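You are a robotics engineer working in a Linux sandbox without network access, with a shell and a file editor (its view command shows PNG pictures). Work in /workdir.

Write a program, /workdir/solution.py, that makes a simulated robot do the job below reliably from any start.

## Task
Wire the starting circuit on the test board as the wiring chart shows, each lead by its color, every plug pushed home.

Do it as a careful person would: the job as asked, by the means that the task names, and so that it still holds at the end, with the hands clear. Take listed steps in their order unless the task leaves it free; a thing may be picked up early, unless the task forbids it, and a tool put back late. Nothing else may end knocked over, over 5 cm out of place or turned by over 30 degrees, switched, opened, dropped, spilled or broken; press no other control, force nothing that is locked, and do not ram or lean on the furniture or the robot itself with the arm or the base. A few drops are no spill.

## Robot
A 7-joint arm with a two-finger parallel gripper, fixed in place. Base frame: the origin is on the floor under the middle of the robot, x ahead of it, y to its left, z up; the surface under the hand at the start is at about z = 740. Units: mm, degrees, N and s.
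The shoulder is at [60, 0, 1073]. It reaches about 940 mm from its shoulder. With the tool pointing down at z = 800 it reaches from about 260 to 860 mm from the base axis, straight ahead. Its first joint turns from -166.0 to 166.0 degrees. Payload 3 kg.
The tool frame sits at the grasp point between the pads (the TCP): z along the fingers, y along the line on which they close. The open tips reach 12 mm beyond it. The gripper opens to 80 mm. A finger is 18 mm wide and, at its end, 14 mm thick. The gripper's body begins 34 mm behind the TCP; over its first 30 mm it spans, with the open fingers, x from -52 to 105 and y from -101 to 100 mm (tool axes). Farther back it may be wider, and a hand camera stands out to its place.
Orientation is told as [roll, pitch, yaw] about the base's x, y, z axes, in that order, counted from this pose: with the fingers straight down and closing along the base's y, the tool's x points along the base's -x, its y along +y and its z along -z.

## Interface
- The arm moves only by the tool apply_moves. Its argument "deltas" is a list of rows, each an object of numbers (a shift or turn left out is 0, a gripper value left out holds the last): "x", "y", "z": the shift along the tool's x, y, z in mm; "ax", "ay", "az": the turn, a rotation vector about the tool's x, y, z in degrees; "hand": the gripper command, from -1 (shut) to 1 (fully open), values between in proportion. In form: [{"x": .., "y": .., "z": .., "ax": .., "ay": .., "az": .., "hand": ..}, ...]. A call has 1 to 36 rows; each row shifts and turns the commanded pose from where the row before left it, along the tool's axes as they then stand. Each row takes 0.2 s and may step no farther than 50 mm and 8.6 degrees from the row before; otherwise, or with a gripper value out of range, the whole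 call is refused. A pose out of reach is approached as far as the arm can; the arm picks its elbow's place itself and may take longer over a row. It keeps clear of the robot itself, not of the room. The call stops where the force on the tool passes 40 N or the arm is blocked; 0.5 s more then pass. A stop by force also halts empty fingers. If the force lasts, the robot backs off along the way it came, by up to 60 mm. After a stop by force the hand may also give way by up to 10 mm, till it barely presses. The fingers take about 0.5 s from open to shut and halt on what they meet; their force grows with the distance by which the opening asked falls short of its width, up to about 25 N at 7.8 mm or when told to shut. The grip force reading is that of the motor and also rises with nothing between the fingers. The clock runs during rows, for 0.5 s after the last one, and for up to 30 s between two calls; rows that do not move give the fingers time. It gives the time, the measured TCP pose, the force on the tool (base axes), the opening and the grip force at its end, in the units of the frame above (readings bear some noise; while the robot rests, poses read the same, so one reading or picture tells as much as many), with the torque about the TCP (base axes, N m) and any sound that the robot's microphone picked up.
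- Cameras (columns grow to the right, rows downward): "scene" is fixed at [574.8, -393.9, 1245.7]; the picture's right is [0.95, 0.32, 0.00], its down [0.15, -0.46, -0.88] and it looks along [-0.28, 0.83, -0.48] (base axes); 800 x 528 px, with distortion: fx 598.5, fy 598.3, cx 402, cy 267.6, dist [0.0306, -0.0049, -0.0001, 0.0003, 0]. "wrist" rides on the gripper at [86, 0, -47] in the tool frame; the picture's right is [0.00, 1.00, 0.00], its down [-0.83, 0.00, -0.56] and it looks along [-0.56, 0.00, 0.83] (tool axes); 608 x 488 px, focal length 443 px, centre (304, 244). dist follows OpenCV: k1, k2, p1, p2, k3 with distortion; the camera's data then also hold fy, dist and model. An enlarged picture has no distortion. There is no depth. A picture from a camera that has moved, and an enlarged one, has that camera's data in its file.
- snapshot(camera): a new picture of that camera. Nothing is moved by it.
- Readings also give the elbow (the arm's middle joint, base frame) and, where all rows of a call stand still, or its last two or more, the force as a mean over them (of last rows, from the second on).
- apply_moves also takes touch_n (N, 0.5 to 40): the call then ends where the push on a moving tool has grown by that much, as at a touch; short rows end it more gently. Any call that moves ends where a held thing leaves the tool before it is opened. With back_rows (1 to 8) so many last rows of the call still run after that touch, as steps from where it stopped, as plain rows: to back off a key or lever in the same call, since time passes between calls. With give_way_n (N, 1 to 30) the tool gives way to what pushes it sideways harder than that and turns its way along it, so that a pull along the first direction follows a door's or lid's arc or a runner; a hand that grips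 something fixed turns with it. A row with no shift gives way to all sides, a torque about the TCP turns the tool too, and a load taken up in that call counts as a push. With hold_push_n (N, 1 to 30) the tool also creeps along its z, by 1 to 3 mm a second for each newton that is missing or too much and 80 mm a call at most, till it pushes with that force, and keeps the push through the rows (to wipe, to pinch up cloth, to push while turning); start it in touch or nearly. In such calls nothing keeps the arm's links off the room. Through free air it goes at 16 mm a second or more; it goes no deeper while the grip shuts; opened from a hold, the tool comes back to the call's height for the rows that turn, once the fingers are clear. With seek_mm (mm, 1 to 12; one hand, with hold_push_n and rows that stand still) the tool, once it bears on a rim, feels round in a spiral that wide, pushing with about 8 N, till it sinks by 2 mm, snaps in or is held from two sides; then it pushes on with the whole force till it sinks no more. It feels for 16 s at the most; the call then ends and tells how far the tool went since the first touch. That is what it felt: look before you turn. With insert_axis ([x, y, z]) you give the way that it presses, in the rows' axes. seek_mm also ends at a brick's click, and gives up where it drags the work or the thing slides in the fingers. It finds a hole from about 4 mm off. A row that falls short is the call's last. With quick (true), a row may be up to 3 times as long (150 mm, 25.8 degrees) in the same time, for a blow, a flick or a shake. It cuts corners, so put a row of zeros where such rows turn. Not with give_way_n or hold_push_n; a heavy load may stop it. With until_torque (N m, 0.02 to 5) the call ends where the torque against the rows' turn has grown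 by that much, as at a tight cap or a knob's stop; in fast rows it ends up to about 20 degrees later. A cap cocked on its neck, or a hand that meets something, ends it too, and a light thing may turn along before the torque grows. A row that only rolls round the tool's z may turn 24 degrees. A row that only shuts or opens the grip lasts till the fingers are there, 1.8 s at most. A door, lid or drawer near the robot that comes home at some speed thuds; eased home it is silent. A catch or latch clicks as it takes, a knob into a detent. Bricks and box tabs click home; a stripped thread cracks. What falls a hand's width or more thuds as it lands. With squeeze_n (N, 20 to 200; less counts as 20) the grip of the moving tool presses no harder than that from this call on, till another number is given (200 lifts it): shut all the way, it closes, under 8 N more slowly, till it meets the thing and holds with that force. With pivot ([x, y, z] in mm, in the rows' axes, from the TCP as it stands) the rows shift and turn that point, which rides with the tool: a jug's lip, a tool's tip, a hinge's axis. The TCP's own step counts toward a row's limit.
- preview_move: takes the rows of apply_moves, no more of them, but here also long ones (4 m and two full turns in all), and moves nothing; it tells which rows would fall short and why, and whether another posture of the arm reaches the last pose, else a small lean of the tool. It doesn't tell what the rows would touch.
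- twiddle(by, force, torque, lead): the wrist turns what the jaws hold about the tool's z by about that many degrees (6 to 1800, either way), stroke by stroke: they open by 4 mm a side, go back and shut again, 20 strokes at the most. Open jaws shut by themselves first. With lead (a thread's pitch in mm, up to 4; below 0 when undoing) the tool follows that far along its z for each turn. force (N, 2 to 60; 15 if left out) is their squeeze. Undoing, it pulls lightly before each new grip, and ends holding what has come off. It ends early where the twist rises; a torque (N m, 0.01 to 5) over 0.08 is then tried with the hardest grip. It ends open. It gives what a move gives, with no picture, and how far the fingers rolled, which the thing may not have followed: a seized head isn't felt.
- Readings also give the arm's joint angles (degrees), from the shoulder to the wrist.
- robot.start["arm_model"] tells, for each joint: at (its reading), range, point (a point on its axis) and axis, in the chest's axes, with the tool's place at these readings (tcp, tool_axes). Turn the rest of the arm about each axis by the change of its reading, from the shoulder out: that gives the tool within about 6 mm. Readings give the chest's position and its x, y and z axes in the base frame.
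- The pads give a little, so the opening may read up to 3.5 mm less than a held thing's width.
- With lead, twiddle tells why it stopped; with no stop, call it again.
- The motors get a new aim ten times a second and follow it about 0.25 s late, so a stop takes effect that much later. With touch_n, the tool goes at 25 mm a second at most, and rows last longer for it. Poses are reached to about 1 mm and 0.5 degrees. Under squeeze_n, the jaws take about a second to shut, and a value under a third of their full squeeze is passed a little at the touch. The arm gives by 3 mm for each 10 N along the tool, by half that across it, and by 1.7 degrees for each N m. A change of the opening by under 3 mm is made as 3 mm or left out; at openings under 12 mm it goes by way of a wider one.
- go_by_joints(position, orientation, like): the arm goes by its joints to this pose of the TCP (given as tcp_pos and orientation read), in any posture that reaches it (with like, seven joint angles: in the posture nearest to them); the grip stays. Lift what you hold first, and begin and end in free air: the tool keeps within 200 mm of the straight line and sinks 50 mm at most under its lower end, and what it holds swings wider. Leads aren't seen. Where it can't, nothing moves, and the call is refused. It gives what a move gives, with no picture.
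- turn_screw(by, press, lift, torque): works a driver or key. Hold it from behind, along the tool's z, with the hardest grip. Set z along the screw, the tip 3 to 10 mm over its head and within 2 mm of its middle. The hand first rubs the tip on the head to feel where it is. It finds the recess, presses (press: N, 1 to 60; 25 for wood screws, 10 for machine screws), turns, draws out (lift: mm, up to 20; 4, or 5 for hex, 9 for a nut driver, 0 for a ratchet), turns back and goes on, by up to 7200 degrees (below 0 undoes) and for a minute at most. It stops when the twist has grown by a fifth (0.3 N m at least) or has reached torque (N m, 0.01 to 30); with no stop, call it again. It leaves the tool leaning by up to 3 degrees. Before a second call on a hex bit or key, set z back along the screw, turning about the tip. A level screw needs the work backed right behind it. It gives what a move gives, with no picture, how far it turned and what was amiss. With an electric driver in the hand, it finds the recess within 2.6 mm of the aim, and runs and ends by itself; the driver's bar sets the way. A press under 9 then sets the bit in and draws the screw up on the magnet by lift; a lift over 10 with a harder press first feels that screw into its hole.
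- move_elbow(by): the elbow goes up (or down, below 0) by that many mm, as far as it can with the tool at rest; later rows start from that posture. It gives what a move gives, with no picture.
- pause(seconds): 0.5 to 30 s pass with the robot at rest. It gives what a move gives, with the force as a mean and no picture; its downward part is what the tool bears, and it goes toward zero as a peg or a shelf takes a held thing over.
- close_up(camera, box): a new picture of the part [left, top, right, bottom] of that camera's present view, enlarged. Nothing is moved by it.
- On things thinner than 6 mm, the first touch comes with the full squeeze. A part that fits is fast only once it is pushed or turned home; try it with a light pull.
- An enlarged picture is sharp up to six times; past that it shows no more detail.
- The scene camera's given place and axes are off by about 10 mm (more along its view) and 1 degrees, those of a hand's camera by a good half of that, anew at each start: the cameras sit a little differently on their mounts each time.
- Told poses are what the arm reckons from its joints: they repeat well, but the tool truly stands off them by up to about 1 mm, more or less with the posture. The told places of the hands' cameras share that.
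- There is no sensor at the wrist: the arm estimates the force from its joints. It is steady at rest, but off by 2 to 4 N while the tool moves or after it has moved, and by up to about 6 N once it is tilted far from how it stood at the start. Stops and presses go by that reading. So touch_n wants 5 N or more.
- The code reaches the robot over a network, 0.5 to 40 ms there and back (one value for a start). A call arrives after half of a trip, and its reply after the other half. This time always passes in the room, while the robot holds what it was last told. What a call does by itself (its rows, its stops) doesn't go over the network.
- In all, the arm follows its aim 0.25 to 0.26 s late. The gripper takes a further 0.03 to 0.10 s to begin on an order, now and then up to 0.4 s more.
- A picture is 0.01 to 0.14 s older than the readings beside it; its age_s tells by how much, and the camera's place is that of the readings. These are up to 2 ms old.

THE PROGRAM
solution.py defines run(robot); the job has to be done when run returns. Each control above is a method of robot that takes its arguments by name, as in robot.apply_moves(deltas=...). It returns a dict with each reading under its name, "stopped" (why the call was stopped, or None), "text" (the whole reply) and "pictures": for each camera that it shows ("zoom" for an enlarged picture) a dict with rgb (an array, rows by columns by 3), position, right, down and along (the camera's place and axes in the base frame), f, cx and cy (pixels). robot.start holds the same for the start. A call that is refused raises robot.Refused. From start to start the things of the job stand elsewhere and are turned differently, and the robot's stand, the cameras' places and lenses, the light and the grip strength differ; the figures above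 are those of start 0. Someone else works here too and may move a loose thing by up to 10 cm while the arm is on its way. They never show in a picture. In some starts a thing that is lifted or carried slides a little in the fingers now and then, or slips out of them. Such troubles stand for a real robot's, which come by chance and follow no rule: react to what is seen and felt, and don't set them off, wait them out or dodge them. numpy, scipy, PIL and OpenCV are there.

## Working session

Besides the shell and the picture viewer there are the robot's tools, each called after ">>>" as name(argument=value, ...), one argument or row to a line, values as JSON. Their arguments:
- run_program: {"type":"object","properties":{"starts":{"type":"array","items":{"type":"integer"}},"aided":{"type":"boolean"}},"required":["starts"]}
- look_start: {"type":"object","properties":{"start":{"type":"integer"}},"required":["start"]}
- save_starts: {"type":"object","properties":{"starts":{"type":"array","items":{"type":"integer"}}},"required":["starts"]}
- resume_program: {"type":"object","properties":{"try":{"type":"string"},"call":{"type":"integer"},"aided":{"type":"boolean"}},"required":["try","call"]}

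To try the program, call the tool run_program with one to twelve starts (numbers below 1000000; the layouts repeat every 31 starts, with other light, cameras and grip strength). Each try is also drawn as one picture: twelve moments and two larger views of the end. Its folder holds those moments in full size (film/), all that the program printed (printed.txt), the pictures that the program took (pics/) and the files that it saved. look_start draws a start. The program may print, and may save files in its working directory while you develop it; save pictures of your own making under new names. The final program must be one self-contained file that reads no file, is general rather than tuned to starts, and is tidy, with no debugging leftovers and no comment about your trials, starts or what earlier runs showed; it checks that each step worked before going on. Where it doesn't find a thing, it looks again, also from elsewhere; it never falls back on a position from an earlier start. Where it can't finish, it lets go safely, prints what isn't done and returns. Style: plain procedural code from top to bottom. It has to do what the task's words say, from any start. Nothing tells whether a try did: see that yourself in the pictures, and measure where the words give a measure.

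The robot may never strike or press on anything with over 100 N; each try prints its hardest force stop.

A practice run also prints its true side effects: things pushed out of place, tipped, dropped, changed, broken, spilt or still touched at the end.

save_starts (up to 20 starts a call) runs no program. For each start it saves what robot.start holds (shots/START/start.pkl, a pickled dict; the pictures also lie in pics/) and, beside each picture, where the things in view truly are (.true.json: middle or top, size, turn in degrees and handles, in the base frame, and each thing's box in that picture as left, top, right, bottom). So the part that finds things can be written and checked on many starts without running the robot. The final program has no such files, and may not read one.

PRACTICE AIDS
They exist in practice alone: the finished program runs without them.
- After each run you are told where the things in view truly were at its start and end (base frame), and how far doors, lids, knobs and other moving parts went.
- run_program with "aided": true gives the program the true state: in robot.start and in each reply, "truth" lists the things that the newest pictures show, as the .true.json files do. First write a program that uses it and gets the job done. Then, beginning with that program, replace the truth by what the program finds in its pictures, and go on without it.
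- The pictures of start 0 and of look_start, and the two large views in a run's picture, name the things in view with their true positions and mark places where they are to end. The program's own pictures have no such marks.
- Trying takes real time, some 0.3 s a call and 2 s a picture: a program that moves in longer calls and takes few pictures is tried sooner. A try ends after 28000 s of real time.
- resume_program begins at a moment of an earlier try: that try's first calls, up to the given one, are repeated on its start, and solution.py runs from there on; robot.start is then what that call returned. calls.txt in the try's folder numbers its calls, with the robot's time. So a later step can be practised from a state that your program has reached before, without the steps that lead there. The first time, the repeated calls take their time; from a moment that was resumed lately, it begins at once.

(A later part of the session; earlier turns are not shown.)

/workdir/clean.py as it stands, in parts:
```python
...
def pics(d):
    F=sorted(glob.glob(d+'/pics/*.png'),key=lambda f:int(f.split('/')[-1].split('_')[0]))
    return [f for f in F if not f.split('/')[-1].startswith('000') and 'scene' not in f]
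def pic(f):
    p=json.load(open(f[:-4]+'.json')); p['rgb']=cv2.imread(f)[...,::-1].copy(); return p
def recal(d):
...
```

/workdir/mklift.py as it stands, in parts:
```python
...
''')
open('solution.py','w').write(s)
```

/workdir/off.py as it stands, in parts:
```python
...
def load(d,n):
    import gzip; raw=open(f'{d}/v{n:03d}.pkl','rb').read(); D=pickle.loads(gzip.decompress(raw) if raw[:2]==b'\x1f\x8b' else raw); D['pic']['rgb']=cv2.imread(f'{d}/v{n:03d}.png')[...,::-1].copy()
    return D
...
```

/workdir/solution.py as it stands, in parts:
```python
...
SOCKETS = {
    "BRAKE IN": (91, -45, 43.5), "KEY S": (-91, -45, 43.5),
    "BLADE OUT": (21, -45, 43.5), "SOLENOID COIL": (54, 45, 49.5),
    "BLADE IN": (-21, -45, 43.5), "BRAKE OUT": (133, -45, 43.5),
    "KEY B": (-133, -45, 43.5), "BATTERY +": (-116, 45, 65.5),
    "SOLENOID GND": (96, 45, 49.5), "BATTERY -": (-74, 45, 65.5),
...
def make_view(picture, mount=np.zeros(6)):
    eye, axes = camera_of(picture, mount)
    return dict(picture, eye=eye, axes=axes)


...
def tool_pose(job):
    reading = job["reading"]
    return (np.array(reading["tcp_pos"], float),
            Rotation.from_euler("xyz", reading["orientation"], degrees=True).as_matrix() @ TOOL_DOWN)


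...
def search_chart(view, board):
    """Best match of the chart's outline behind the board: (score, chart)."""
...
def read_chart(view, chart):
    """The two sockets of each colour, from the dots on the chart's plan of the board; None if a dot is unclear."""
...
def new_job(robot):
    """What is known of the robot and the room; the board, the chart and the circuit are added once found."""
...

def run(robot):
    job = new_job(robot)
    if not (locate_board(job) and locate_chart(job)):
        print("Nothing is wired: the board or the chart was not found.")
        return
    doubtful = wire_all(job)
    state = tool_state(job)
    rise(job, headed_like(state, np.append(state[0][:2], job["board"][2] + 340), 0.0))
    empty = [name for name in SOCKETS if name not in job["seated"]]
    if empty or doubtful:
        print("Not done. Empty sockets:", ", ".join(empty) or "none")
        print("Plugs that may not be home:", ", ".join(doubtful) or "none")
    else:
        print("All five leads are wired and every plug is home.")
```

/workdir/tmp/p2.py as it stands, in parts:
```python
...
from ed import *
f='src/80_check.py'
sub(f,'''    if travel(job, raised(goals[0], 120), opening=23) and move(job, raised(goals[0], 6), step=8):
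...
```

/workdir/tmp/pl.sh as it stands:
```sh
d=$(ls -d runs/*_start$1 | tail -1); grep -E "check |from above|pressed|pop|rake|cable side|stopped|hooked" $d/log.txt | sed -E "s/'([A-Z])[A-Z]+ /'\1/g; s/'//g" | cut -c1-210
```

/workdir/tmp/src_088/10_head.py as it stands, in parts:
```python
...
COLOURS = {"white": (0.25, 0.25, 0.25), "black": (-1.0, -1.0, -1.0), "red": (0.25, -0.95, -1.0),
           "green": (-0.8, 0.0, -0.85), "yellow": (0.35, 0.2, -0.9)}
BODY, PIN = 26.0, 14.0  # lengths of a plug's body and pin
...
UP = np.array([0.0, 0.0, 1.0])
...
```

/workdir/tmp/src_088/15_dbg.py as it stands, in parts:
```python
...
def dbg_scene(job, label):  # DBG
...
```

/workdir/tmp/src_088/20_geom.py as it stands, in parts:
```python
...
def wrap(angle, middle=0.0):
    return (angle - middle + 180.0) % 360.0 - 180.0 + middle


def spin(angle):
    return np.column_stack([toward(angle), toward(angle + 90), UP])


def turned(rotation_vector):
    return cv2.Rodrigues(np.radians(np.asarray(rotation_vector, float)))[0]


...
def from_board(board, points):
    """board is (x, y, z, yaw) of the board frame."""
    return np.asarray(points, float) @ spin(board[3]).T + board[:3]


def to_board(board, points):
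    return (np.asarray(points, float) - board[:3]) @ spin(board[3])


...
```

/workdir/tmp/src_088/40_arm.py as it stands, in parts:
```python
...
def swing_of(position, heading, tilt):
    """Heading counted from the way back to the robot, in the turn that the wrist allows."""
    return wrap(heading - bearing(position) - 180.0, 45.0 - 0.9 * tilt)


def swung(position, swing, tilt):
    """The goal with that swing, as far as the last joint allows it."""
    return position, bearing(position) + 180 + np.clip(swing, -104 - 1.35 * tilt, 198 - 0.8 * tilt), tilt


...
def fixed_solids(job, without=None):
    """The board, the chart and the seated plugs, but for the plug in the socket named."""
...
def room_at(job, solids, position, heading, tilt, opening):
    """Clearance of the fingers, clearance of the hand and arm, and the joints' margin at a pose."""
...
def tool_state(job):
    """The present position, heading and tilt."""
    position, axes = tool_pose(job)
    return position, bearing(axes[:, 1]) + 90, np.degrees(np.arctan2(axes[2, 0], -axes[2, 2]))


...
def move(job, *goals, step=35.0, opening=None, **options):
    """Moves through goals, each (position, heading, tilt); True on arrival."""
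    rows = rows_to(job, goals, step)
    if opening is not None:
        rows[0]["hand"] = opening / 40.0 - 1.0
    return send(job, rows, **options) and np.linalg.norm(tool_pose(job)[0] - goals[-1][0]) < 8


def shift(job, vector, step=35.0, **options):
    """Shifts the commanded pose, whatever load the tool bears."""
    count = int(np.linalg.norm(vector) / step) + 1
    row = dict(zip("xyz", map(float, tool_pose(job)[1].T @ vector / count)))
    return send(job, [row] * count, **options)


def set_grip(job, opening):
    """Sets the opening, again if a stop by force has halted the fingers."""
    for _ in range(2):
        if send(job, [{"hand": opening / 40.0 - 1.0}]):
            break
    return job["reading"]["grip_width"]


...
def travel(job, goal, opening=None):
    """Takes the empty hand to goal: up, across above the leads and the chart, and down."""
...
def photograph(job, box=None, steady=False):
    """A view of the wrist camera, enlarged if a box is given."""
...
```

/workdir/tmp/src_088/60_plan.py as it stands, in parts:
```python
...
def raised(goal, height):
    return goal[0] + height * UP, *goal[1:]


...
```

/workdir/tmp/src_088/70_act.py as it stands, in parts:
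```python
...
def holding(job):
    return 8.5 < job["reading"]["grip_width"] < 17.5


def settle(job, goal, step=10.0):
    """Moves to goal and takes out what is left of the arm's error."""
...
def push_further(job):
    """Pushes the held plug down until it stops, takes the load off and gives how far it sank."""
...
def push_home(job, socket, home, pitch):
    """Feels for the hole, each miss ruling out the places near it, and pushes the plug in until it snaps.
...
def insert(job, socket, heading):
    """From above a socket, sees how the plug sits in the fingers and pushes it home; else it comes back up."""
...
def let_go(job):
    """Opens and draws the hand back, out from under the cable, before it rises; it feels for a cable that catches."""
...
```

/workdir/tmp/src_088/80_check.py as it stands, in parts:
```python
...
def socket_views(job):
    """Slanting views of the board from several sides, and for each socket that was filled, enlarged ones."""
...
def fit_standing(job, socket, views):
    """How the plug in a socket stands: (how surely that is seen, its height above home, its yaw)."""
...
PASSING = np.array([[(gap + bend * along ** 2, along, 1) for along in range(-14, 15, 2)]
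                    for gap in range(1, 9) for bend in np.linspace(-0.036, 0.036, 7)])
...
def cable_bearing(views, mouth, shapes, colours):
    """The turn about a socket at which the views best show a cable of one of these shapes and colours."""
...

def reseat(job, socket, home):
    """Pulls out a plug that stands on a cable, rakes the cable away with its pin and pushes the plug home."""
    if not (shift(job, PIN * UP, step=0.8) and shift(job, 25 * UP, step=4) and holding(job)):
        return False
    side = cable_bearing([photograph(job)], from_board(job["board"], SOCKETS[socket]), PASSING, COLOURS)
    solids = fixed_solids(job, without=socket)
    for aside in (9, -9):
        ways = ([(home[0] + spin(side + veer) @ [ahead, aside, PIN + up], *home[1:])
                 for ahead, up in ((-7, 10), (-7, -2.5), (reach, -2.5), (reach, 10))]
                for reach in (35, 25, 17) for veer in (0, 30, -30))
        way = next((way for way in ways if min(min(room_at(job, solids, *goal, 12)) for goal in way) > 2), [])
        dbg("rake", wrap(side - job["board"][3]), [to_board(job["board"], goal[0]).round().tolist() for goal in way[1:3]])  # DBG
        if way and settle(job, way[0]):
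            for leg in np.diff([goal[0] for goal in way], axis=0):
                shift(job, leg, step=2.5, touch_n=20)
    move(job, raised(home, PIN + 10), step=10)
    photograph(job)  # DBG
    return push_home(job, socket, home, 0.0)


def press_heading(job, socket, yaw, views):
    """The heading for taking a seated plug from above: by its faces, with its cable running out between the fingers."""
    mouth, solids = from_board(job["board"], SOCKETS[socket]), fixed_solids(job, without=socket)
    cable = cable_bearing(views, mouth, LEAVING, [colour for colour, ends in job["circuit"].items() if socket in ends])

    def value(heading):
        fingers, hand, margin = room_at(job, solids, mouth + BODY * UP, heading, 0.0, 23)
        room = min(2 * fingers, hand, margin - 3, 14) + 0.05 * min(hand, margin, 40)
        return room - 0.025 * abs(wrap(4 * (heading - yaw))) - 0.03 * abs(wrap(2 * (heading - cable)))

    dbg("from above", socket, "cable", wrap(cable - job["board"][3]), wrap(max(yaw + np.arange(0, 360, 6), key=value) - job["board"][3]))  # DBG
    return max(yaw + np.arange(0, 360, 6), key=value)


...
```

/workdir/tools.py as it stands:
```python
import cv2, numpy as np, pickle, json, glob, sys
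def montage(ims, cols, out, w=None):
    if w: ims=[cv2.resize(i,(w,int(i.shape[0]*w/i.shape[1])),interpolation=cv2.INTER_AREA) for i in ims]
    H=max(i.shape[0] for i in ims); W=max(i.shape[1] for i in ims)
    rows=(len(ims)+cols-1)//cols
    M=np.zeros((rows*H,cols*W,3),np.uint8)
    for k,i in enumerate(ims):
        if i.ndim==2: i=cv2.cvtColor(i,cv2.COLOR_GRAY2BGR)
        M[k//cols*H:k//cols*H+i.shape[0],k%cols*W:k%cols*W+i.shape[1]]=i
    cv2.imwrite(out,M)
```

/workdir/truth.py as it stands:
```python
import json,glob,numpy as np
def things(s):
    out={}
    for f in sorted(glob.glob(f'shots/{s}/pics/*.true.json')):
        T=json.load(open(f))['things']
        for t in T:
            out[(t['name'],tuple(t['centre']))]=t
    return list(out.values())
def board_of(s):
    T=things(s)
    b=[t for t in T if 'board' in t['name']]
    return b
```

```bash
cd /workdir; cat src/45_calib.py; cat off.py; sed -n 730,740p runs/089_start164/calls.txt; grep -n "" runs/089_start165/calls.txt | sed -n 630,640p
```

```text
# ---------------------------------------------------------------- measuring the board

def ring_response(view, middle, half, cell):
    """How well a socket's ring, brass or glaring white, fits at each point of a level grid round middle."""
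    patch = sample(log_colours(view), project(view, level_grid(middle, half + 9, cell)), np.nan)
    if np.isnan(patch).any():
        return np.zeros((2 * round(half / cell) + 1,) * 2, np.float32)
    radius = np.linalg.norm(level_grid(np.zeros(3), 9, cell), axis=2)
    ring, rest = (radius > 4.0) & (radius < 6.25), (radius < 3.6) | (radius > 6.6) & (radius < 8.0)
    kernel = (ring / ring.sum() - rest / rest.sum()).astype(np.float32)
    tones = [ramp(tone - np.percentile(tone, 30), 0.05, full).astype(np.float32)
             for tone, full in ((patch[..., 0] - patch[..., 2], 0.6), (patch.mean(2), 0.8))]
    brass, glare = (cv2.matchTemplate(tone, kernel, cv2.TM_CCORR) for tone in tones)
    return brass if brass.max() > 0.4 else glare


def find_ring(view, middle, half):
    """The pixel of the ring's middle, if one shows within half of where it is expected."""
    cell = 0.25
    response = ring_response(view, middle, half, cell)
    if response.max() < 0.4 or response.max() > response[1:-1, 1:-1].max():
        return None
    weight = np.maximum(response - 0.9 * response.max(), 0)
    return project(view, np.tensordot(weight, level_grid(middle, half, cell), 2) / weight.sum())


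def sight_rings(job, view, half, nearer=0.0):
    """Sightings (view, socket, pixel) of the rings, all shifted alike by up to half, with the camera so much nearer."""
    view = make_view(view, job["mount"] + [0, 0, nearer, 0, 0, 0])
    places = {name: from_board(job["board"], place) for name, place in SOCKETS.items()}
    responses = [np.maximum(ring_response(view, place, half, 0.5), 0) ** 2 for place in places.values()]
    votes = sum(cv2.GaussianBlur(cv2.dilate(response, np.ones((7, 7))), (0, 0), 2) for response in responses)
    offset = level_grid(np.zeros(3), half, 0.5).reshape(-1, 3)[votes.argmax()]
    seen = [(view, name, find_ring(view, place + offset, 4)) for name, place in places.items()]
    return [sighting for sighting in seen if sighting[2] is not None]


def fit_board(job, height, doubt):
    """Fits the board's pose and the wrist camera's mount to the sightings; gives the error that is left.

    The bench is taken to be at height, give or take doubt.
    """
    def misses(values):
        rows = [(project(make_view(view, values[4:]), from_board(values[:4], SOCKETS[name])) - pixel)
                * np.linalg.norm(view["eye"] - job["board"][:3]) / view["f"] / 0.4
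                for view, name, pixel in job["sightings"]]
        return np.concatenate(rows + [values[4:7] / [6, 6, 12], values[7:] / 0.8, [(values[2] - height) / doubt]])

    fit = least_squares(misses, np.append(job["board"], job["mount"]), loss="soft_l1",
                        x_scale=[1, 1, 1, .3, 1, 1, 1, .2, .2, .2])
    job["board"], job["mount"] = fit.x[:4], fit.x[4:]
    return 0.4 * np.percentile(np.abs(fit.fun[:-7]), 80)


def locate_board(job):
    """Finds the board roughly, in the scene camera or else by sweeping the bench with the wrist camera."""
    robot = job["robot"]
    score, board = search_board(make_view(robot.snapshot(camera="scene")["pictures"]["scene"]))
    first = bearing(tool_pose(job)[0])
    targets = [board[:3]] if score > 0.55 else []
    targets += [520 * toward(first + turn) + BENCH_Z * UP for turn in (0, 35, -35, 70, -70)]
    for target in targets:
        goal = viewpoint(job, target, 470)
        if not (reset_posture(job, goal) or travel(job, goal)):
            continue
        score, board = search_board(photograph(job))
        dbg("board", score, board)  # DBG
        if score > 0.6:
            job["board"] = board
            if measure_board(job):
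                return True
    return False


def measure_board(job):
    """Sights the sockets from several sides, which fixes both the board and the camera's mount."""
    views, job["sightings"] = [], []
    for u, distance, swing, tilt in ((0, 360, 0, 30), (-50, 290, -80, 20), (50, 290, 30, 50), (60, 250, 90, -10),
                                     (0, 300, 170, 0), (-70, 250, 110, -15), (0, 240, -10, 10)):
        if travel(job, viewpoint(job, from_board(job["board"], [u, 0, 45]), distance, swing, tilt)):
            views.append(photograph(job))
            choices = [sight_rings(job, views[-1], 30, nearer) for nearer in (0, -12, 12, -24, 24, -36, 36)]
            job["sightings"] += max(choices, key=len)
            if len(job["sightings"]) < 4:
                return False
            fit_board(job, BENCH_Z, 3)
            dbg("rings", len(job["sightings"]), job["board"], job["mount"])  # DBG
    job["sightings"] = [sighting for view in views for sighting in sight_rings(job, view, 2)]
    return len(job["sightings"]) >= 25 and fit_board(job, BENCH_Z, 10) < 1.0


def on_chart(across, up):
    """Points of the chart's face in its own frame, by their distances across it and up from its foot."""
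    foot, top = np.array(CHART_FACE, float)
    return np.concatenate([across[..., None], foot + up[..., None] * (top - foot) / np.linalg.norm(top - foot)], -1)


def search_chart(view, board):
    """Best match of the chart's outline behind the board: (score, chart)."""
    across, up = (g.ravel() for g in np.meshgrid(np.linspace(-1, 1, 15), np.linspace(-1, 1, 9)))
    rim, half = np.maximum(np.abs(across), np.abs(up)) == 1, np.linalg.norm(np.subtract(*CHART_FACE)) / 2
    outlines = [on_chart(across[rim] * (CHART_WIDTH / 2 + grow), half + up[rim] * (half + grow)) for grow in (-6, 6)]
    logs = log_colours(view)
    warmth = logs[..., 0] - logs[..., 2]
    paper = ramp(warmth - np.percentile(warmth, 75), -0.25, -0.45) * ramp(logs.mean(2) - np.median(logs), -0.3, 0.0)
    paper = cv2.GaussianBlur(paper.astype(np.float32), (0, 0), 2.0)
    feet = from_board(board, [(u, v, 0) for u in range(-200, 201, 8) for v in range(200, 421, 6)])
    matches = []
    for yaw in board[3] + np.arange(-30, 31, 2):
        inner, outer = (sample(paper, project(view, feet[:, None] + outline @ spin(yaw).T), np.nan)
                        for outline in outlines)
        scores = np.nan_to_num(inner - outer).mean(1)
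        matches.append((scores.max(), np.append(feet[scores.argmax()], yaw)))
    return max(matches, key=lambda match: match[0])


def read_chart(view, chart):
    """The two sockets of each colour, from the dots on the chart's plan of the board; None if a dot is unclear."""
    logs, inks, misfits = log_colours(view), np.repeat(list(COLOURS.values()), 2, axis=0), []
    across, up = np.meshgrid(np.arange(-16, 17.0), np.arange(-16, 17.0))
    for u, v, _ in SOCKETS.values():
        patch = sample(logs, project(view, from_board(chart, on_chart(1.16 * u + across, 170 + 1.06 * v + up))))
        tones = (cv2.blur(patch, (7, 7)) - np.median(patch, axis=(0, 1)))[6:-6, 6:-6].reshape(-1, 1, 3)
        misfits.append(np.linalg.norm(tones - inks, axis=2).min(0) / np.linalg.norm(inks, axis=1))
    sockets, chosen = linear_sum_assignment(misfits)
    dbg("dots", np.array(misfits)[sockets, chosen])  # DBG
    circuit = {}
    for name, ink in zip(SOCKETS, chosen):
        circuit.setdefault(list(COLOURS)[ink // 2], []).append(name)
    return circuit if np.array(misfits)[sockets, chosen].max() < 0.6 else None


def locate_chart(job):
    """Finds and reads the chart, which stands behind the board and which the hand has to keep off."""
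    for u, distance in ((30, 560), (-60, 560), (120, 560), (-130, 600), (0, 640)):
        if travel(job, viewpoint(job, from_board(job["board"], [u, 270, 90]), distance, 0, 2)):
            view = photograph(job)
            score, chart = search_chart(view, job["board"])
            dbg("chart", score, chart)  # DBG
            circuit = read_chart(view, chart) if score > 0.3 else None
            if circuit:
                job["chart"], job["circuit"] = chart, circuit
                return True
    return False

from tools import *
from truth import *
import time
for f in sorted(glob.glob('src/*.py')):
    if 'dbg' not in f: exec(open(f).read())
import os
def dbg(*a): os.environ.get("V") and print(*[np.round(x, 2).tolist() if isinstance(x, (np.ndarray, float, np.floating)) else x for x in a])
def load(d,n):
    import gzip; raw=open(f'{d}/v{n:03d}.pkl','rb').read(); D=pickle.loads(gzip.decompress(raw) if raw[:2]==b'\x1f\x8b' else raw); D['pic']['rgb']=cv2.imread(f'{d}/v{n:03d}.png')[...,::-1].copy()
    return D
def count(d): return len(glob.glob(d+'/v*.pkl'))
def view_of(D):
    r=D['reading']; return make_view(dict(D['pic'],tool=tool_pose(dict(reading=r)),opening=r['grip_width']),D['job']['mount'])
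730 1170.3 s apply_moves
731 1171.0 s apply_moves
732 1171.8 s move_elbow
733 1179.6 s apply_moves
734 1180.8 s apply_moves
735 1181.5 s apply_moves
736 1182.5 s pause
737 1182.5 s snapshot
738 1182.5 s close_up
739 1182.6 s close_up
740 1182.6 s close_up
630:630 1033.8 s apply_moves
631:631 1034.9 s apply_moves
632:632 1036.3 s apply_moves
633:633 1045.7 s apply_moves
634:634 1046.5 s apply_moves
635:635 1052.8 s apply_moves
636:636 1053.5 s apply_moves
637:637 1054.6 s pause
638:638 1054.6 s snapshot
639:639 1054.6 s close_up
640:640 1054.7 s close_up
```

```bash
cd /workdir && cat > mkjob.py <<'E'
# mkjob.py RUNDIR : job of a clean run -> tmp/full_START.pkl
from clean import *
class R: pass
for d in sys.argv[1:]:
    s=d.split('start')[1]; r=R(); r.start=pickle.load(open(f'shots/{s}/start.pkl','rb'))
    job=new_job(r); job.update(recal(d))
    v=make_view(pic(pics(d)[8]),job['mount']); sc,job['chart']=search_chart(v,job['board']); job['circuit']=read_chart(v,job['chart'])
    job['seated']={n:job['board'][3] for n in SOCKETS}
    print(sc,job['chart'],job['circuit'],job['board'])
    pickle.dump({k:job[k] for k in ('board','mount','chart','circuit','seated','shoulder','limits','eye','gaze','loose','offsets')},open(f'tmp/full_{s}.pkl','wb'))
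E
python mkjob.py runs/089_start164 runs/089_start165
cat > mkres2.py <<'E'
# mkres2.py 'code' : solution.py that restores one of the saved jobs (chosen by the board seen) and runs code
from off import *
import base64,zlib
def plain(x):
    if isinstance(x,np.ndarray): return ('nd',x.tolist(),str(x.dtype))
    if isinstance(x,dict): return {k:plain(v) for k,v in x.items()}
    if isinstance(x,list): return [plain(v) for v in x]
    return float(x) if isinstance(x,np.floating) else x
J=[pickle.load(open(f,'rb')) for f in sorted(glob.glob('tmp/full_*.pkl'))]
s=''.join(open(f).read() for f in sorted(glob.glob('src/*.py')))
blob=base64.b64encode(zlib.compress(pickle.dumps(plain(J),2))).decode()
code=open(sys.argv[1]).read() if os.path.exists(sys.argv[1]) else sys.argv[1]
s+=f'''
def run(robot):
    import base64,zlib
    def back(x):
        if isinstance(x,tuple) and x and x[0]=='nd': return np.array(x[1],x[2])
        if isinstance(x,dict): return {{k:back(v) for k,v in x.items()}}
        if isinstance(x,list): return [back(v) for v in x]
        return x
    job=dict(robot=robot,reading=robot.start,heard="",popped=False,failed=[],balked=[],missed=[],tried=[],lane=None,offsets=[])
    shot=robot.snapshot(camera="scene")["pictures"]
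    robot.start.setdefault("pictures",{{}}).update(shot)
    job["reading"]=robot.pause(seconds=0.5)
    J=back(pickle.loads(zlib.decompress(base64.b64decode("{blob}"))))
    j=min(J,key=lambda j:np.linalg.norm(np.subtract(j["scene"],shot["scene"]["position"])))
    print("job of", j["name"]); job.update(j)
'''+''.join('    '+l+'\n' for l in code.split('\n'))
open('solution.py','w').write(s)
E
python - <<'E'
from off import *
for s in (164,165):
    j=pickle.load(open(f'tmp/full_{s}.pkl','rb')); j['scene']=json.load(open(f'runs/089_start{s}/pics/000_scene.json'))['position']; j['name']=s
    pickle.dump(j,open(f'tmp/full_{s}.pkl','wb')); print(j['scene'])
for d,n,s in (('runs/069_start146',70,146),('runs/044_start72',135,72),('runs/056_start26',1,26),('runs/059_start15',1,15)):
    j=load(d,n)['job']; j['limits']=np.array(j['limits'])
    first=load(d,1); r=first['reading']; p,a=tool_pose(dict(reading=r)); j['eye'],j['gaze']=a.T@(first['pic']['position']-p),a.T@first['pic']['along']
    j.pop('map',None); j.pop('top',None); j['name']=s
    f=sorted(glob.glob(f'runs/0[0-6]*_start{s}/pics/000_scene.json'))[-1]
    j['scene']=json.load(open(f))['position']; print(s,j['scene'],list(j),len(j['seated']))
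    pickle.dump(j,open(f'tmp/full_{s}.pkl','wb'))
E
```

```text
0.07081974 [ 835.12275364 -163.54942015  740.23433849  -75.90581522] None [610.95209758 -59.91777942 740.23433849 -89.90581522]
0.9044262 [499.56709988 572.94626505 740.13319403 -46.91477802] {'white': ['BRAKE IN', 'KEY S'], 'green': ['BLADE OUT', 'SOLENOID COIL'], 'yellow': ['BLADE IN', 'BRAKE OUT'], 'red': ['KEY B', 'BATTERY +'], 'black': ['SOLENOID GND', 'BATTERY -']} [296.13933682 425.56531235 740.13319403 -44.91477802]
[-40.1, 559.7, 1168.7]
[-613.3, 621.7, 1140.4]
146 [706.8, -461.8, 1258.2] ['mount', 'loose', 'seated', 'shoulder', 'limits', 'board', 'chart', 'circuit', 'eye', 'gaze', 'name', 'scene'] 10
72 [614.1, -336.5, 1207.8] ['mount', 'loose', 'seated', 'shoulder', 'limits', 'board', 'chart', 'circuit', 'eye', 'gaze', 'name', 'scene'] 10
26 [-554.3, 476.6, 1178.2] ['mount', 'seated', 'loose', 'shoulder', 'limits', 'board', 'chart', 'eye', 'gaze', 'name', 'scene'] 10
15 [-92.0, -661.9, 1164.0] ['mount', 'seated', 'loose', 'shoulder', 'limits', 'board', 'chart', 'eye', 'gaze', 'name', 'scene'] 10
```

```bash
cd /workdir && python - <<'E'
from clean import *
d='runs/089_start164'
j=pickle.load(open('tmp/full_164.pkl','rb'))
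for f in pics(d)[6:12]:
    v=make_view(pic(f),j['mount']); sc,ch=search_chart(v,j['board']); print(f,sc,ch,read_chart(v,ch) is not None)
    if sc>0.5: j['chart'],j['circuit']=ch,read_chart(v,ch); break
pickle.dump(j,open('tmp/full_164.pkl','wb'))
c=j['circuit']
for s in (26,15):
    k=pickle.load(open(f'tmp/full_{s}.pkl','rb')); k['circuit']=c; pickle.dump(k,open(f'tmp/full_{s}.pkl','wb'))
print(recal(d))
E
grep -A8 -i chart shots/164/pics/000_scene.true.json | head -30
```

```text
runs/089_start164/pics/047_wrist.png 0.2044399 [ 913.12264826 -163.42120112  740.23433849  -73.90581522] False
runs/089_start164/pics/053_wrist.png 0.78354895 [ 907.12265636 -163.43106412  740.23433849  -75.90581522] True
{'mount': array([-2.21574111, -1.11779827, 11.85353939, -0.86081662, -0.5123911 ,
       -0.45838165]), 'board': array([610.95209758, -59.91777942, 740.23433849, -89.90581522]), 'err': np.float64(0.17264261189899488)}
```

```bash
cd /workdir && cat > tmp/exp1.py <<'E'
socket={164:"BLADE IN",165:"BLADE OUT",146:"BRAKE OUT",72:"BLADE OUT"}[job["name"]]
wholes, views = socket_views(job)
score,height,yaw=fit_standing(job,socket,views[socket]); print("seen",score,height)
heading=press_heading(job,socket,yaw,wholes)
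grip=(from_board(job["board"], SOCKETS[socket]) + (BODY - 1 + height) * UP, heading, 0.0)
travel(job, raised(grip, 120), opening=22); settle(job, grip, 8.0); set_grip(job,0)
home=raised(tool_state(job), -height)
print("further",push_further(job), "z", tool_pose(job)[0][2]-home[0][2], "swing", swing_of(*home))
solids=fixed_solids(job,without=socket)
for turn in (0,45,-45,90,-90,135,-135):
    goal=swung(home[0],swing_of(*home)+turn,0.0)
    room=room_at(job,solids,*goal,12)
    if min(room)<2 or abs(wrap(goal[1]-home[1]-turn))>20: print(turn,"no room",room); continue
    ok=shift(job, PIN * UP, step=0.8) and shift(job, 25 * UP, step=4) and holding(job)
    ok2=move(job,raised(goal,PIN+25),step=10,touch_n=14)
    photograph(job)
    move(job,raised(goal,PIN+4),step=5)
    photograph(job); dbg_scene(job,"turn %d"%turn)
    snap=push_home(job,socket,goal,0.0)
    print("turn",turn,ok,ok2,"snap",snap,"z %.1f"%(tool_pose(job)[0][2]-home[0][2]),"pic",DBG["n"],np.round(room),job["reading"]["t"])
let_go(job)
E
python mkres2.py tmp/exp1.py
```

```text
(no output)
```

>>> resume_program(
  try="089_start164",
  call=731,
)

```text
start 164: the program ran to its end; ended at 1332 s after 157 calls; force stops 1, the hardest at 43 N; side effects: none; picture: runs/091_start164/film.png
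truly, at the start (base frame, mm): red jumper lead middle [592.0, 256.0, 744.0]; red bullet plug middle [471.0, 277.0, 746.0], turned -90.0 degrees; red bullet plug middle [461.0, 234.0, 746.0], turned -86.0 degrees; white jumper lead middle [662.0, -354.0, 743.0]; white bullet plug middle [539.0, -390.0, 746.0], turned -64.0 degrees; white bullet plug middle [559.0, -429.0, 746.0], turned -64.0 degrees; yellow jumper lead middle [581.0, 133.0, 743.0]; yellow bullet plug middle [472.0, 173.0, 746.0], turned -120.0 degrees; yellow bullet plug middle [450.0, 135.0, 746.0], turned -120.0 degrees; green jumper lead middle [692.0, 288.0, 743.0]; green bullet plug middle [585.0, 370.0, 746.0], turned -120.0 degrees; green bullet plug middle [589.0, 338.0, 746.0], turned -134.0 degrees; black jumper lead middle [728.0, -267.0, 743.0]; black bullet plug middle [603.0, -293.0, 746.0], turned -68.0 degrees; black bullet plug middle [619.0, -334.0, 746.0], turned -68.0 degrees
truly, at the end (base frame, mm): red jumper lead middle [580.0, 294.0, 743.0]; red bullet plug middle [457.0, 279.0, 746.0], turned -72.0 degrees; red bullet plug middle [464.0, 235.0, 746.0], turned -64.0 degrees; white jumper lead middle [625.0, -60.0, 818.0]; white bullet plug middle [566.0, 31.0, 791.0], turned -126.0 degrees; white bullet plug middle [566.0, -151.0, 791.0], turned -68.0 degrees; yellow jumper lead middle [581.0, 133.0, 743.0]; yellow bullet plug middle [472.0, 173.0, 746.0], turned -120.0 degrees; yellow bullet plug middle [450.0, 135.0, 746.0], turned -120.0 degrees; green jumper lead middle [545.0, -175.0, 787.0]; green bullet plug middle [656.0, -113.0, 797.0], turned 97.0 degrees; green bullet plug middle [515.0, -341.0, 746.0], turned 172.0 degrees; black jumper lead middle [727.0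, -266.0, 743.0]; black bullet plug middle [603.0, -295.0, 746.0], turned -65.0 degrees; black bullet plug middle [619.0, -334.0, 746.0], turned -68.0 degrees; wiring chart middle [909.0, -166.0, 873.0], turned -75.0 degrees
job of 164
seen 0.0 -0.4625
further 13.100000000000023 z -13.5625 swing 102.57403589020805
turn 0 False True snap False z 16.5 pic 57 [15. 16. 39.] 1246.3
turn 45 False True snap False z 16.6 pic 59 [13. 16. 39.] 1259.7
turn -45 False True snap False z 16.5 pic 61 [15. 19. 39.] 1274.3
turn 90 False True snap False z 16.6 pic 63 [11. 22. 16.] 1290.8
turn -90 False True snap False z 16.2 pic 65 [11. 22. 39.] 1309.0
135 no room (np.float64(10.709797444105075), np.float64(20.253087315933577), np.float64(10.5311549236784))
turn -135 False True snap False z 16.6 pic 67 [13. 16. 39.] 1322.4
```

>>> resume_program(
  try="089_start165",
  call=634,
)

```text
start 165: the program ran to its end; ended at 1273 s after 246 calls; force stops 0; side effects: none; picture: runs/092_start165/film.png
truly, at the start (base frame, mm): red jumper lead middle [158.0, 714.0, 743.0]; red bullet plug middle [53.0, 642.0, 746.0], turned -46.0 degrees; red bullet plug middle [83.0, 610.0, 746.0], turned -46.0 degrees; white jumper lead middle [576.0, 251.0, 743.0]; white bullet plug middle [477.0, 170.0, 746.0], turned -41.0 degrees; white bullet plug middle [510.0, 141.0, 746.0], turned -41.0 degrees; yellow jumper lead middle [110.0, 591.0, 743.0]; yellow bullet plug middle [1.0, 524.0, 746.0], turned -48.0 degrees; yellow bullet plug middle [30.0, 491.0, 746.0], turned -48.0 degrees; green jumper lead middle [7.0, 655.0, 743.0]; green bullet plug middle [-112.0, 626.0, 746.0], turned -77.0 degrees; green bullet plug middle [-102.0, 583.0, 746.0], turned -77.0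 degrees; black jumper lead middle [427.0, 226.0, 743.0]; black bullet plug middle [300.0, 230.0, 746.0], turned -86.0 degrees; black bullet plug middle [306.0, 188.0, 746.0], turned -82.0 degrees
truly, at the end (base frame, mm): red jumper lead middle [217.0, 437.0, 854.0]; red bullet plug middle [248.0, 539.0, 813.0], turned -84.0 degrees; red bullet plug middle [172.0, 487.0, 791.0], turned 155.0 degrees; white jumper lead middle [240.0, 369.0, 797.0]; white bullet plug middle [330.0, 329.0, 791.0], turned 179.0 degrees; white bullet plug middle [202.0, 457.0, 791.0], turned -90.0 degrees; yellow jumper lead middle [258.0, 320.0, 800.0]; yellow bullet plug middle [360.0, 299.0, 791.0], turned 70.0 degrees; yellow bullet plug middle [251.0, 408.0, 791.0], turned -139.0 degrees; green jumper lead middle [270.0, 380.0, 806.0]; green bullet plug middle [281.0, 378.0, 790.0], turned -167.0 degrees; green bullet plug middle [368.0, 419.0, 797.0], turned 86.0 degrees; black jumper lead middle [296.0, 439.0, 826.0]; black bullet plug middle [277.0, 509.0, 813.0], turned 0.0 degrees; black bullet plug middle [397.0, 389.0, 797.0], turned 85.0 degrees; wiring chart middle [501.0, 571.0, 873.0], turned -47.0 degrees
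job of 165
seen 0.743502959728368 2.85
further 0.39999999999997726 z 3.0499999999999545 swing 184.44476667498728
turn 0 True True snap False z 2.6 pic 57 [ 9. 20. 26.] 1130.8
45 no room (np.float64(9.873181796719768), np.float64(20.117225955807772), np.float64(17.301019561136968))
turn -45 True True snap False z 2.0 pic 59 [12. 19. 26.] 1192.7
90 no room (np.float64(9.873181796719768), np.float64(20.117225955807772), np.float64(17.301019561136968))
turn -90 True True snap True z -0.5 pic 61 [14. 27. 26.] 1225.8
135 no room (np.float64(9.873181796719768), np.float64(20.117225955807772), np.float64(17.301019561136968))
turn -135 True True snap True z -0.5 pic 63 [14. 14. 26.] 1262.7
```

```bash
cd /workdir && python - <<'E'
import sys; sys.path.insert(0,'.')
from ed import *
s=open('src/80_check.py').read()
a=s.index('def reseat('); b=s.index('def press_heading(')
new='''def rake(job, socket, seat, solids):
    """From above the pose at which the held plug would be seated, rakes a cable away from the socket with the pin."""
    side = cable_bearing([photograph(job)], from_board(job["board"], SOCKETS[socket]), PASSING, COLOURS)
    for aside in (9, -9):
        ways = ([(seat[0] + spin(side + veer) @ [ahead, aside, PIN + up], *seat[1:])
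                 for ahead, up in ((-7, 10), (-7, -2.5), (reach, -2.5), (reach, 10))]
                for reach in (35, 25, 17) for veer in (0, 30, -30))
        way = next((way for way in ways if min(min(room_at(job, solids, *goal, 12)) for goal in way) > 2), [])
        dbg("rake", wrap(side - job["board"][3]), [to_board(job["board"], goal[0]).round().tolist() for goal in way[1:3]])  # DBG
        if way and settle(job, way[0]):
            for leg in np.diff([goal[0] for goal in way], axis=0):
                shift(job, leg, step=2.5, touch_n=20)
    move(job, raised(seat, PIN + 10), step=10)
    photograph(job)  # DBG


def reseat(job, socket, home):
    """Pulls out a plug that stands on a cable, clears the socket and pushes the plug in again, till it gets home.

    A loop of the plug's own cable comes down with it however it is raked, but swings aside if the plug is turned.
    """
    solids = fixed_solids(job, without=socket)
    turns = [turn for turn in (80, -80, 160, -160) if abs(swing_of(*home) + turn - 45) < 180
             and min(room_at(job, solids, home[0], home[1] + turn, 0.0, 12)) > 2]
    for turn in [0] + turns:
        if not (shift(job, PIN * UP, step=0.8) and shift(job, 25 * UP, step=4) and holding(job)):
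            break
        seat = (home[0], home[1] + turn, 0.0)
        if not move(job, raised(seat, PIN + 25), step=10, touch_n=14):
            seat = home
            move(job, raised(seat, PIN + 25), step=10)
        rake(job, socket, seat, solids)
        snapped = push_home(job, socket, seat, 0.0)
        dbg("reseat", turn, seat is home, snapped, tool_pose(job)[0][2] - home[0][2])  # DBG
        if snapped and tool_pose(job)[0][2] < home[0][2] + 0.7:
            return True
    return False


'''
open('src/80_check.py','w').write(s[:a]+new+s[b:])
E
sed -i 's/grep -E "check |/grep -E "reseat|check |/' tmp/pl.sh
python mkres2.py 'print(check_board(job), len(job["seated"]))'
```

```text
(no output)
```

>>> resume_program(
  try="089_start165",
  call=634,
)

```text
start 165: the program ran to its end; ended at 1463 s after 424 calls; force stops 1, the hardest at 43 N; side effects: none; picture: runs/093_start165/film.png
truly, at the start (base frame, mm): red jumper lead middle [158.0, 714.0, 743.0]; red bullet plug middle [53.0, 642.0, 746.0], turned -46.0 degrees; red bullet plug middle [83.0, 610.0, 746.0], turned -46.0 degrees; white jumper lead middle [576.0, 251.0, 743.0]; white bullet plug middle [477.0, 170.0, 746.0], turned -41.0 degrees; white bullet plug middle [510.0, 141.0, 746.0], turned -41.0 degrees; yellow jumper lead middle [110.0, 591.0, 743.0]; yellow bullet plug middle [1.0, 524.0, 746.0], turned -48.0 degrees; yellow bullet plug middle [30.0, 491.0, 746.0], turned -48.0 degrees; green jumper lead middle [7.0, 655.0, 743.0]; green bullet plug middle [-112.0, 626.0, 746.0], turned -77.0 degrees; green bullet plug middle [-102.0, 583.0, 746.0], turned -77.0 degrees; black jumper lead middle [427.0, 226.0, 743.0]; black bullet plug middle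 [300.0, 230.0, 746.0], turned -86.0 degrees; black bullet plug middle [306.0, 188.0, 746.0], turned -82.0 degrees
truly, at the end (base frame, mm): red jumper lead middle [140.0, 560.0, 816.0]; red bullet plug middle [247.0, 539.0, 813.0], turned -86.0 degrees; red bullet plug middle [155.0, 514.0, 761.0], turned -45.0 degrees; white jumper lead middle [238.0, 367.0, 800.0]; white bullet plug middle [330.0, 329.0, 791.0], turned 179.0 degrees; white bullet plug middle [201.0, 457.0, 791.0], turned -89.0 degrees; yellow jumper lead middle [259.0, 321.0, 799.0]; yellow bullet plug middle [360.0, 299.0, 791.0], turned 70.0 degrees; yellow bullet plug middle [251.0, 408.0, 791.0], turned -135.0 degrees; green jumper lead middle [276.0, 362.0, 804.0]; green bullet plug middle [281.0, 378.0, 791.0], turned -34.0 degrees; green bullet plug middle [368.0, 418.0, 797.0], turned 86.0 degrees; black jumper lead middle [297.0, 439.0, 825.0]; black bullet plug middle [277.0, 509.0, 813.0], turned 0.0 degrees; black bullet plug middle [397.0, 389.0, 797.0], turned 84.0 degrees; wiring chart middle [501.0, 571.0, 873.0], turned -47.0 degrees
job of 165
[] 9
```

```bash
cd /workdir && sh tmp/pl.sh 165
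```

```text
check -0.15 {BIN: 0.67 -0.5, KS: 0.68 0.7, BOUT: 0.73 2.5, SCOIL: 0.79 0.3, BIN: 0.78 0.5, BOUT: 0.81 -0.3, KB: 0.73 0.2, B+: 0.77 -0.0, SGND: 0.78 -0.4, B-: 0.76 0.1}
cable side 210 [0.54] 98
from above BLADE OUT cable -105.09 101.54
pressed 0.4 11.3
check -0.13 {BIN: 0.71 -0.6, KS: 0.72 0.9, BOUT: 0.78 2.9, SCOIL: 0.81 0.4, BIN: 0.00 0.5, BOUT: 0.82 -0.0, KB: 0.78 0.5, B+: 0.78 0.0, SGND: 0.80 -0.3, B-: 0.76 0.4}
cable side 270 [0.36] 97
from above KEY S cable -45.09 -44.34
pressed 0.1 11.3
cable side 210 [0.49] 98
from above BLADE OUT cable -105.09 100.79
   mv t=1226.4 n=18 [21.1, -45.1, 85.6] sw 182 tilt 0 F [-1.4, -1.7, -0.5] w 11.3 [75, 12, -14, 149, 9, 20, -183] pop 
cable side 140 [0.5, 0.39, 0.17, 0.11, 0.34] 17
rake -175.09 [[33.0, -48.0, 80.0], [-2.0, -72.0, 80.0]]
rake -175.09 [[32.0, -39.0, 80.0], [-6.0, -22.0, 80.0]]
reseat 0 False True -0.75
pressed 0.0 11.3
cable side 230 [0.57] 58
from above BLADE IN cable -85.09 90.0
pressed 0.4 12.2
   mv t=1299.8 n=18 [-20.5, -45.1, 240.1] sw 167 tilt -0 F [-0.9, 3.4, -5.0] w 23.7 [76, -9, -11, 144, -2, 46, -159]  stopped in row 16: the force on the tool changed by as much as was asked; the commanded po
hooked [-18.32, 34.84, 130.87] 45
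   scene 1 hooked
   mv t=1315.2 n=14 [-19.0, 34.2, 242.1] sw 163 tilt 45 F [-3.4, 0.6, -4.0] w 23.5 [156, 27, -94, 153, -22, -13, -125]  stopped in row 12: the force on the tool changed by as much as was asked; the commanded po
hooked [-68.38, 15.0, 130.87] 45
   scene 2 hooked
check -0.04 {BIN: 0.71 0.3, KS: 0.74 0.7, BOUT: 0.78 -0.1, SCOIL: 0.80 0.5, BIN: 0.80 0.8, BOUT: 0.81 -0.1, KB: 0.00 -0.1, B+: 0.76 1.3, SGND: 0.80 -0.1, B-: 0.76 0.0}
cable side 300 [0.2] 31
from above KEY B cable -15.09 18.0
pressed None 0.0
cable side 210 [0.68] 6
from above BATTERY + cable -105.09 47.91
pressed 1.3 11.3
check 0.12 {BIN: 0.70 0.7, KS: 0.74 0.5, BOUT: 0.77 -0.0, SCOIL: 0.80 0.3, BIN: 0.80 0.5, BOUT: 0.80 -0.9, B+: 0.78 0.1, SGND: 0.78 -0.3, B-: 0.76 0.0}
```

```bash
cd /workdir && d=runs/093_start165; grep -n -A60 "from above BLADE IN" $d/log.txt | cut -c1-230 | head -48; grep -n "zoom BLADE IN\|standing BLADE IN" $d/log.txt | head -12; python - <<'E'
from tools import *
d='runs/093_start165'
ims=[cv2.imread(f) for f in sorted(glob.glob(d+'/s0*.jpg'))]
montage(ims,2,'tmp/m1.png')
E
```

```text
357:from above BLADE IN cable -85.09 90.0
358-   mv t=1274.6 n=1 [21.4, -44.7, 275.4] sw 182 tilt -0 F [-1.7, 0.1, -0.4] w 23.2 [78, -15, -18, 144, -6, 51, -172]  
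359-   mv t=1275.4 n=0 [21.2, -44.1, 275.4] sw 182 tilt -0 F [-0.5, 0.0, -0.7] w 23.2 [78, -15, -18, 143, -6, 51, -172]  
360-   mv t=1276.4 n=2 [-21.4, -44.7, 244.7] sw 166 tilt -0 F [-1.3, -2.7, 0.6] w 23.2 [79, -10, -14, 143, -4, 46, -157]  
361-   mv t=1277.3 n=2 [-20.3, -44.7, 190.3] sw 167 tilt 0 F [-0.9, -0.9, 1.7] w 23.2 [79, -3, -14, 146, -1, 37, -159]  
362-   mv t=1280.9 n=15 [-20.5, -44.7, 70.9] sw 167 tilt 0 F [0.2, -1.1, 2.2] w 23.2 [78, 16, -12, 146, 10, 19, -167]  
363-   mv t=1281.6 n=1 [-21.1, -45.4, 70.1] sw 166 tilt 0 F [0.7, 1.1, 1.1] w 23.2 [78, 16, -12, 146, 10, 19, -167]  
364-   mv t=1282.3 n=1 [-21.2, -45.4, 70.2] sw 166 tilt 0 F [0.7, 1.0, 1.1] w 23.2 [78, 16, -12, 146, 10, 19, -167]  
365-   mv t=1287.9 n=1 [-18.8, -45.2, 70.9] sw 166 tilt -0 F [4.0, -4.4, 4.0] w 12.4 [79, 16, -12, 146, 9, 19, -166]  
366-   mv t=1289.6 n=6 [-19.1, -45.0, 70.5] sw 167 tilt 0 F [-2.0, -8.8, 20.2] w 12.4 [78, 16, -12, 146, 9, 19, -166]  
367-   mv t=1290.7 n=3 [-18.8, -45.1, 70.7] sw 167 tilt -0 F [0.2, -3.9, 3.0] w 12.2 [79, 16, -12, 146, 8, 19, -166]  
368-further 0.4    
369-pressed 0.4 12.2
370-   mv t=1291.9 n=1 [-18.6, -45.2, 70.9] sw 167 tilt 0 F [-1.5, -0.9, 0.8] w 23.2 [79, 16, -12, 146, 8, 19, -166]  
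371-   mv t=1299.8 n=18 [-20.5, -45.1, 240.1] sw 167 tilt -0 F [-0.9, 3.4, -5.0] w 23.7 [76, -9, -11, 144, -2, 46, -159]  stopped in row 16: the force on the tool changed by as much as was asked; the commanded po
372-hooked [-18.32, 34.84, 130.87] 45
373-   scene 1 hooked
374-   mv t=1305.7 n=23 [-18.9, -44.9, 108.2] sw 167 tilt 0 F [0.0, -0.2, 1.9] w 23.2 [74, 9, -9, 147, 5, 24, -164]  
375-   mv t=1309.5 n=16 [-18.4, 35.2, 131.4] sw 162 tilt 45 F [-1.4, -1.1, 2.4] w 23.2 [130, 44, -65, 150, -15, -29, -117]  
376-   mv t=1315.2 n=14 [-19.0, 34.2, 242.1] sw 163 tilt 45 F [-3.4, 0.6, -4.0] w 23.5 [156, 27, -94, 153, -22, -13, -125]  stopped in row 12: the force on the tool changed by as much as was asked; the commanded po
377-hooked [-68.38, 15.0, 130.87] 45
378-   scene 2 hooked
379-   mv t=1322.0 n=27 [-19.8, -44.4, 106.4] sw 166 tilt 0 F [-0.8, 0.4, 0.6] w 23.2 [107, 12, -39, 147, 20, 25, -174]  
380-   mv t=1325.7 n=15 [-68.6, 14.0, 130.5] sw 162 tilt 45 F [-2.4, -1.7, 0.4] w 23.2 [118, 30, -38, 150, 25, -31, -160]  
381-   mv t=1331.5 n=14 [-69.4, 15.6, 257.3] sw 162 tilt 45 F [0.0, 0.9, -1.9] w 23.2 [164, 24, -80, 146, 65, -9, -199]  
382-   mv t=1332.3 n=1 [-69.0, 15.7, 257.4] sw 162 tilt 45 F [-0.8, 1.5, -1.6] w 23.2 [164, 24, -80, 146, 65, -8, -199]  
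383-   mv t=1333.1 n=0 [-69.0, 15.7, 257.4] sw 162 tilt 45 F [-0.8, 1.5, -1.6] w 23.2 [164, 24, -80, 146, 65, -8, -199]  
384-   mv t=1333.8 n=4 [-69.0, 15.7, 257.4] sw 162 tilt 45 F [-0.8, 1.3, -1.6] w 23.2 [164, 24, -80, 146, 65, -8, -199]  
385-   mv t=1342.4 n=17 [-105.6, -90.3, 243.4] sw -75 tilt -15 F [0.4, -1.5, -0.7] w 79.8 [93, -10, -12, 144, -24, 47, 103]  
386-   mv t=1343.1 n=1 [-106.1, -90.5, 228.8] sw -75 tilt -15 F [0.1, -1.6, 1.6] w 79.8 [93, -9, -12, 145, -24, 45, 104]  
387-   pic 113
388-   pic 114
389-   zoom BRAKE IN -140 114
390-   pic 115
391-   zoom KEY S -140 115
392-   pic 116
393-   zoom BLADE OUT -140 116
394-   pic 117
395-   zoom SOLENOID COIL -140 117
396-   pic 118
397-   zoom BLADE IN -140 118
398-   pic 119
399-   zoom BRAKE OUT -140 119
400-   pic 120
401-   zoom KEY B -140 120
402-   pic 121
403-   zoom BATTERY + -140 121
404-   pic 122
14:   zoom BLADE IN -140 6
39:   zoom BLADE IN -90 17
63:   zoom BLADE IN -40 28
88:   zoom BLADE IN 30 39
115:   zoom BLADE IN 100 50
130:   standing BLADE IN 0.78 [-0.26, 0.11, 0.39, 47.25, 0.05, -0.45] False
166:   zoom BLADE IN -140 61
193:   zoom BLADE IN -90 72
217:   zoom BLADE IN -40 83
242:   zoom BLADE IN 30 94
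269:   zoom BLADE IN 100 105
284:   standing BLADE IN 0.8 [0.15, 0.0, 0.35, 41.25, -0.5, -0.2] True
```

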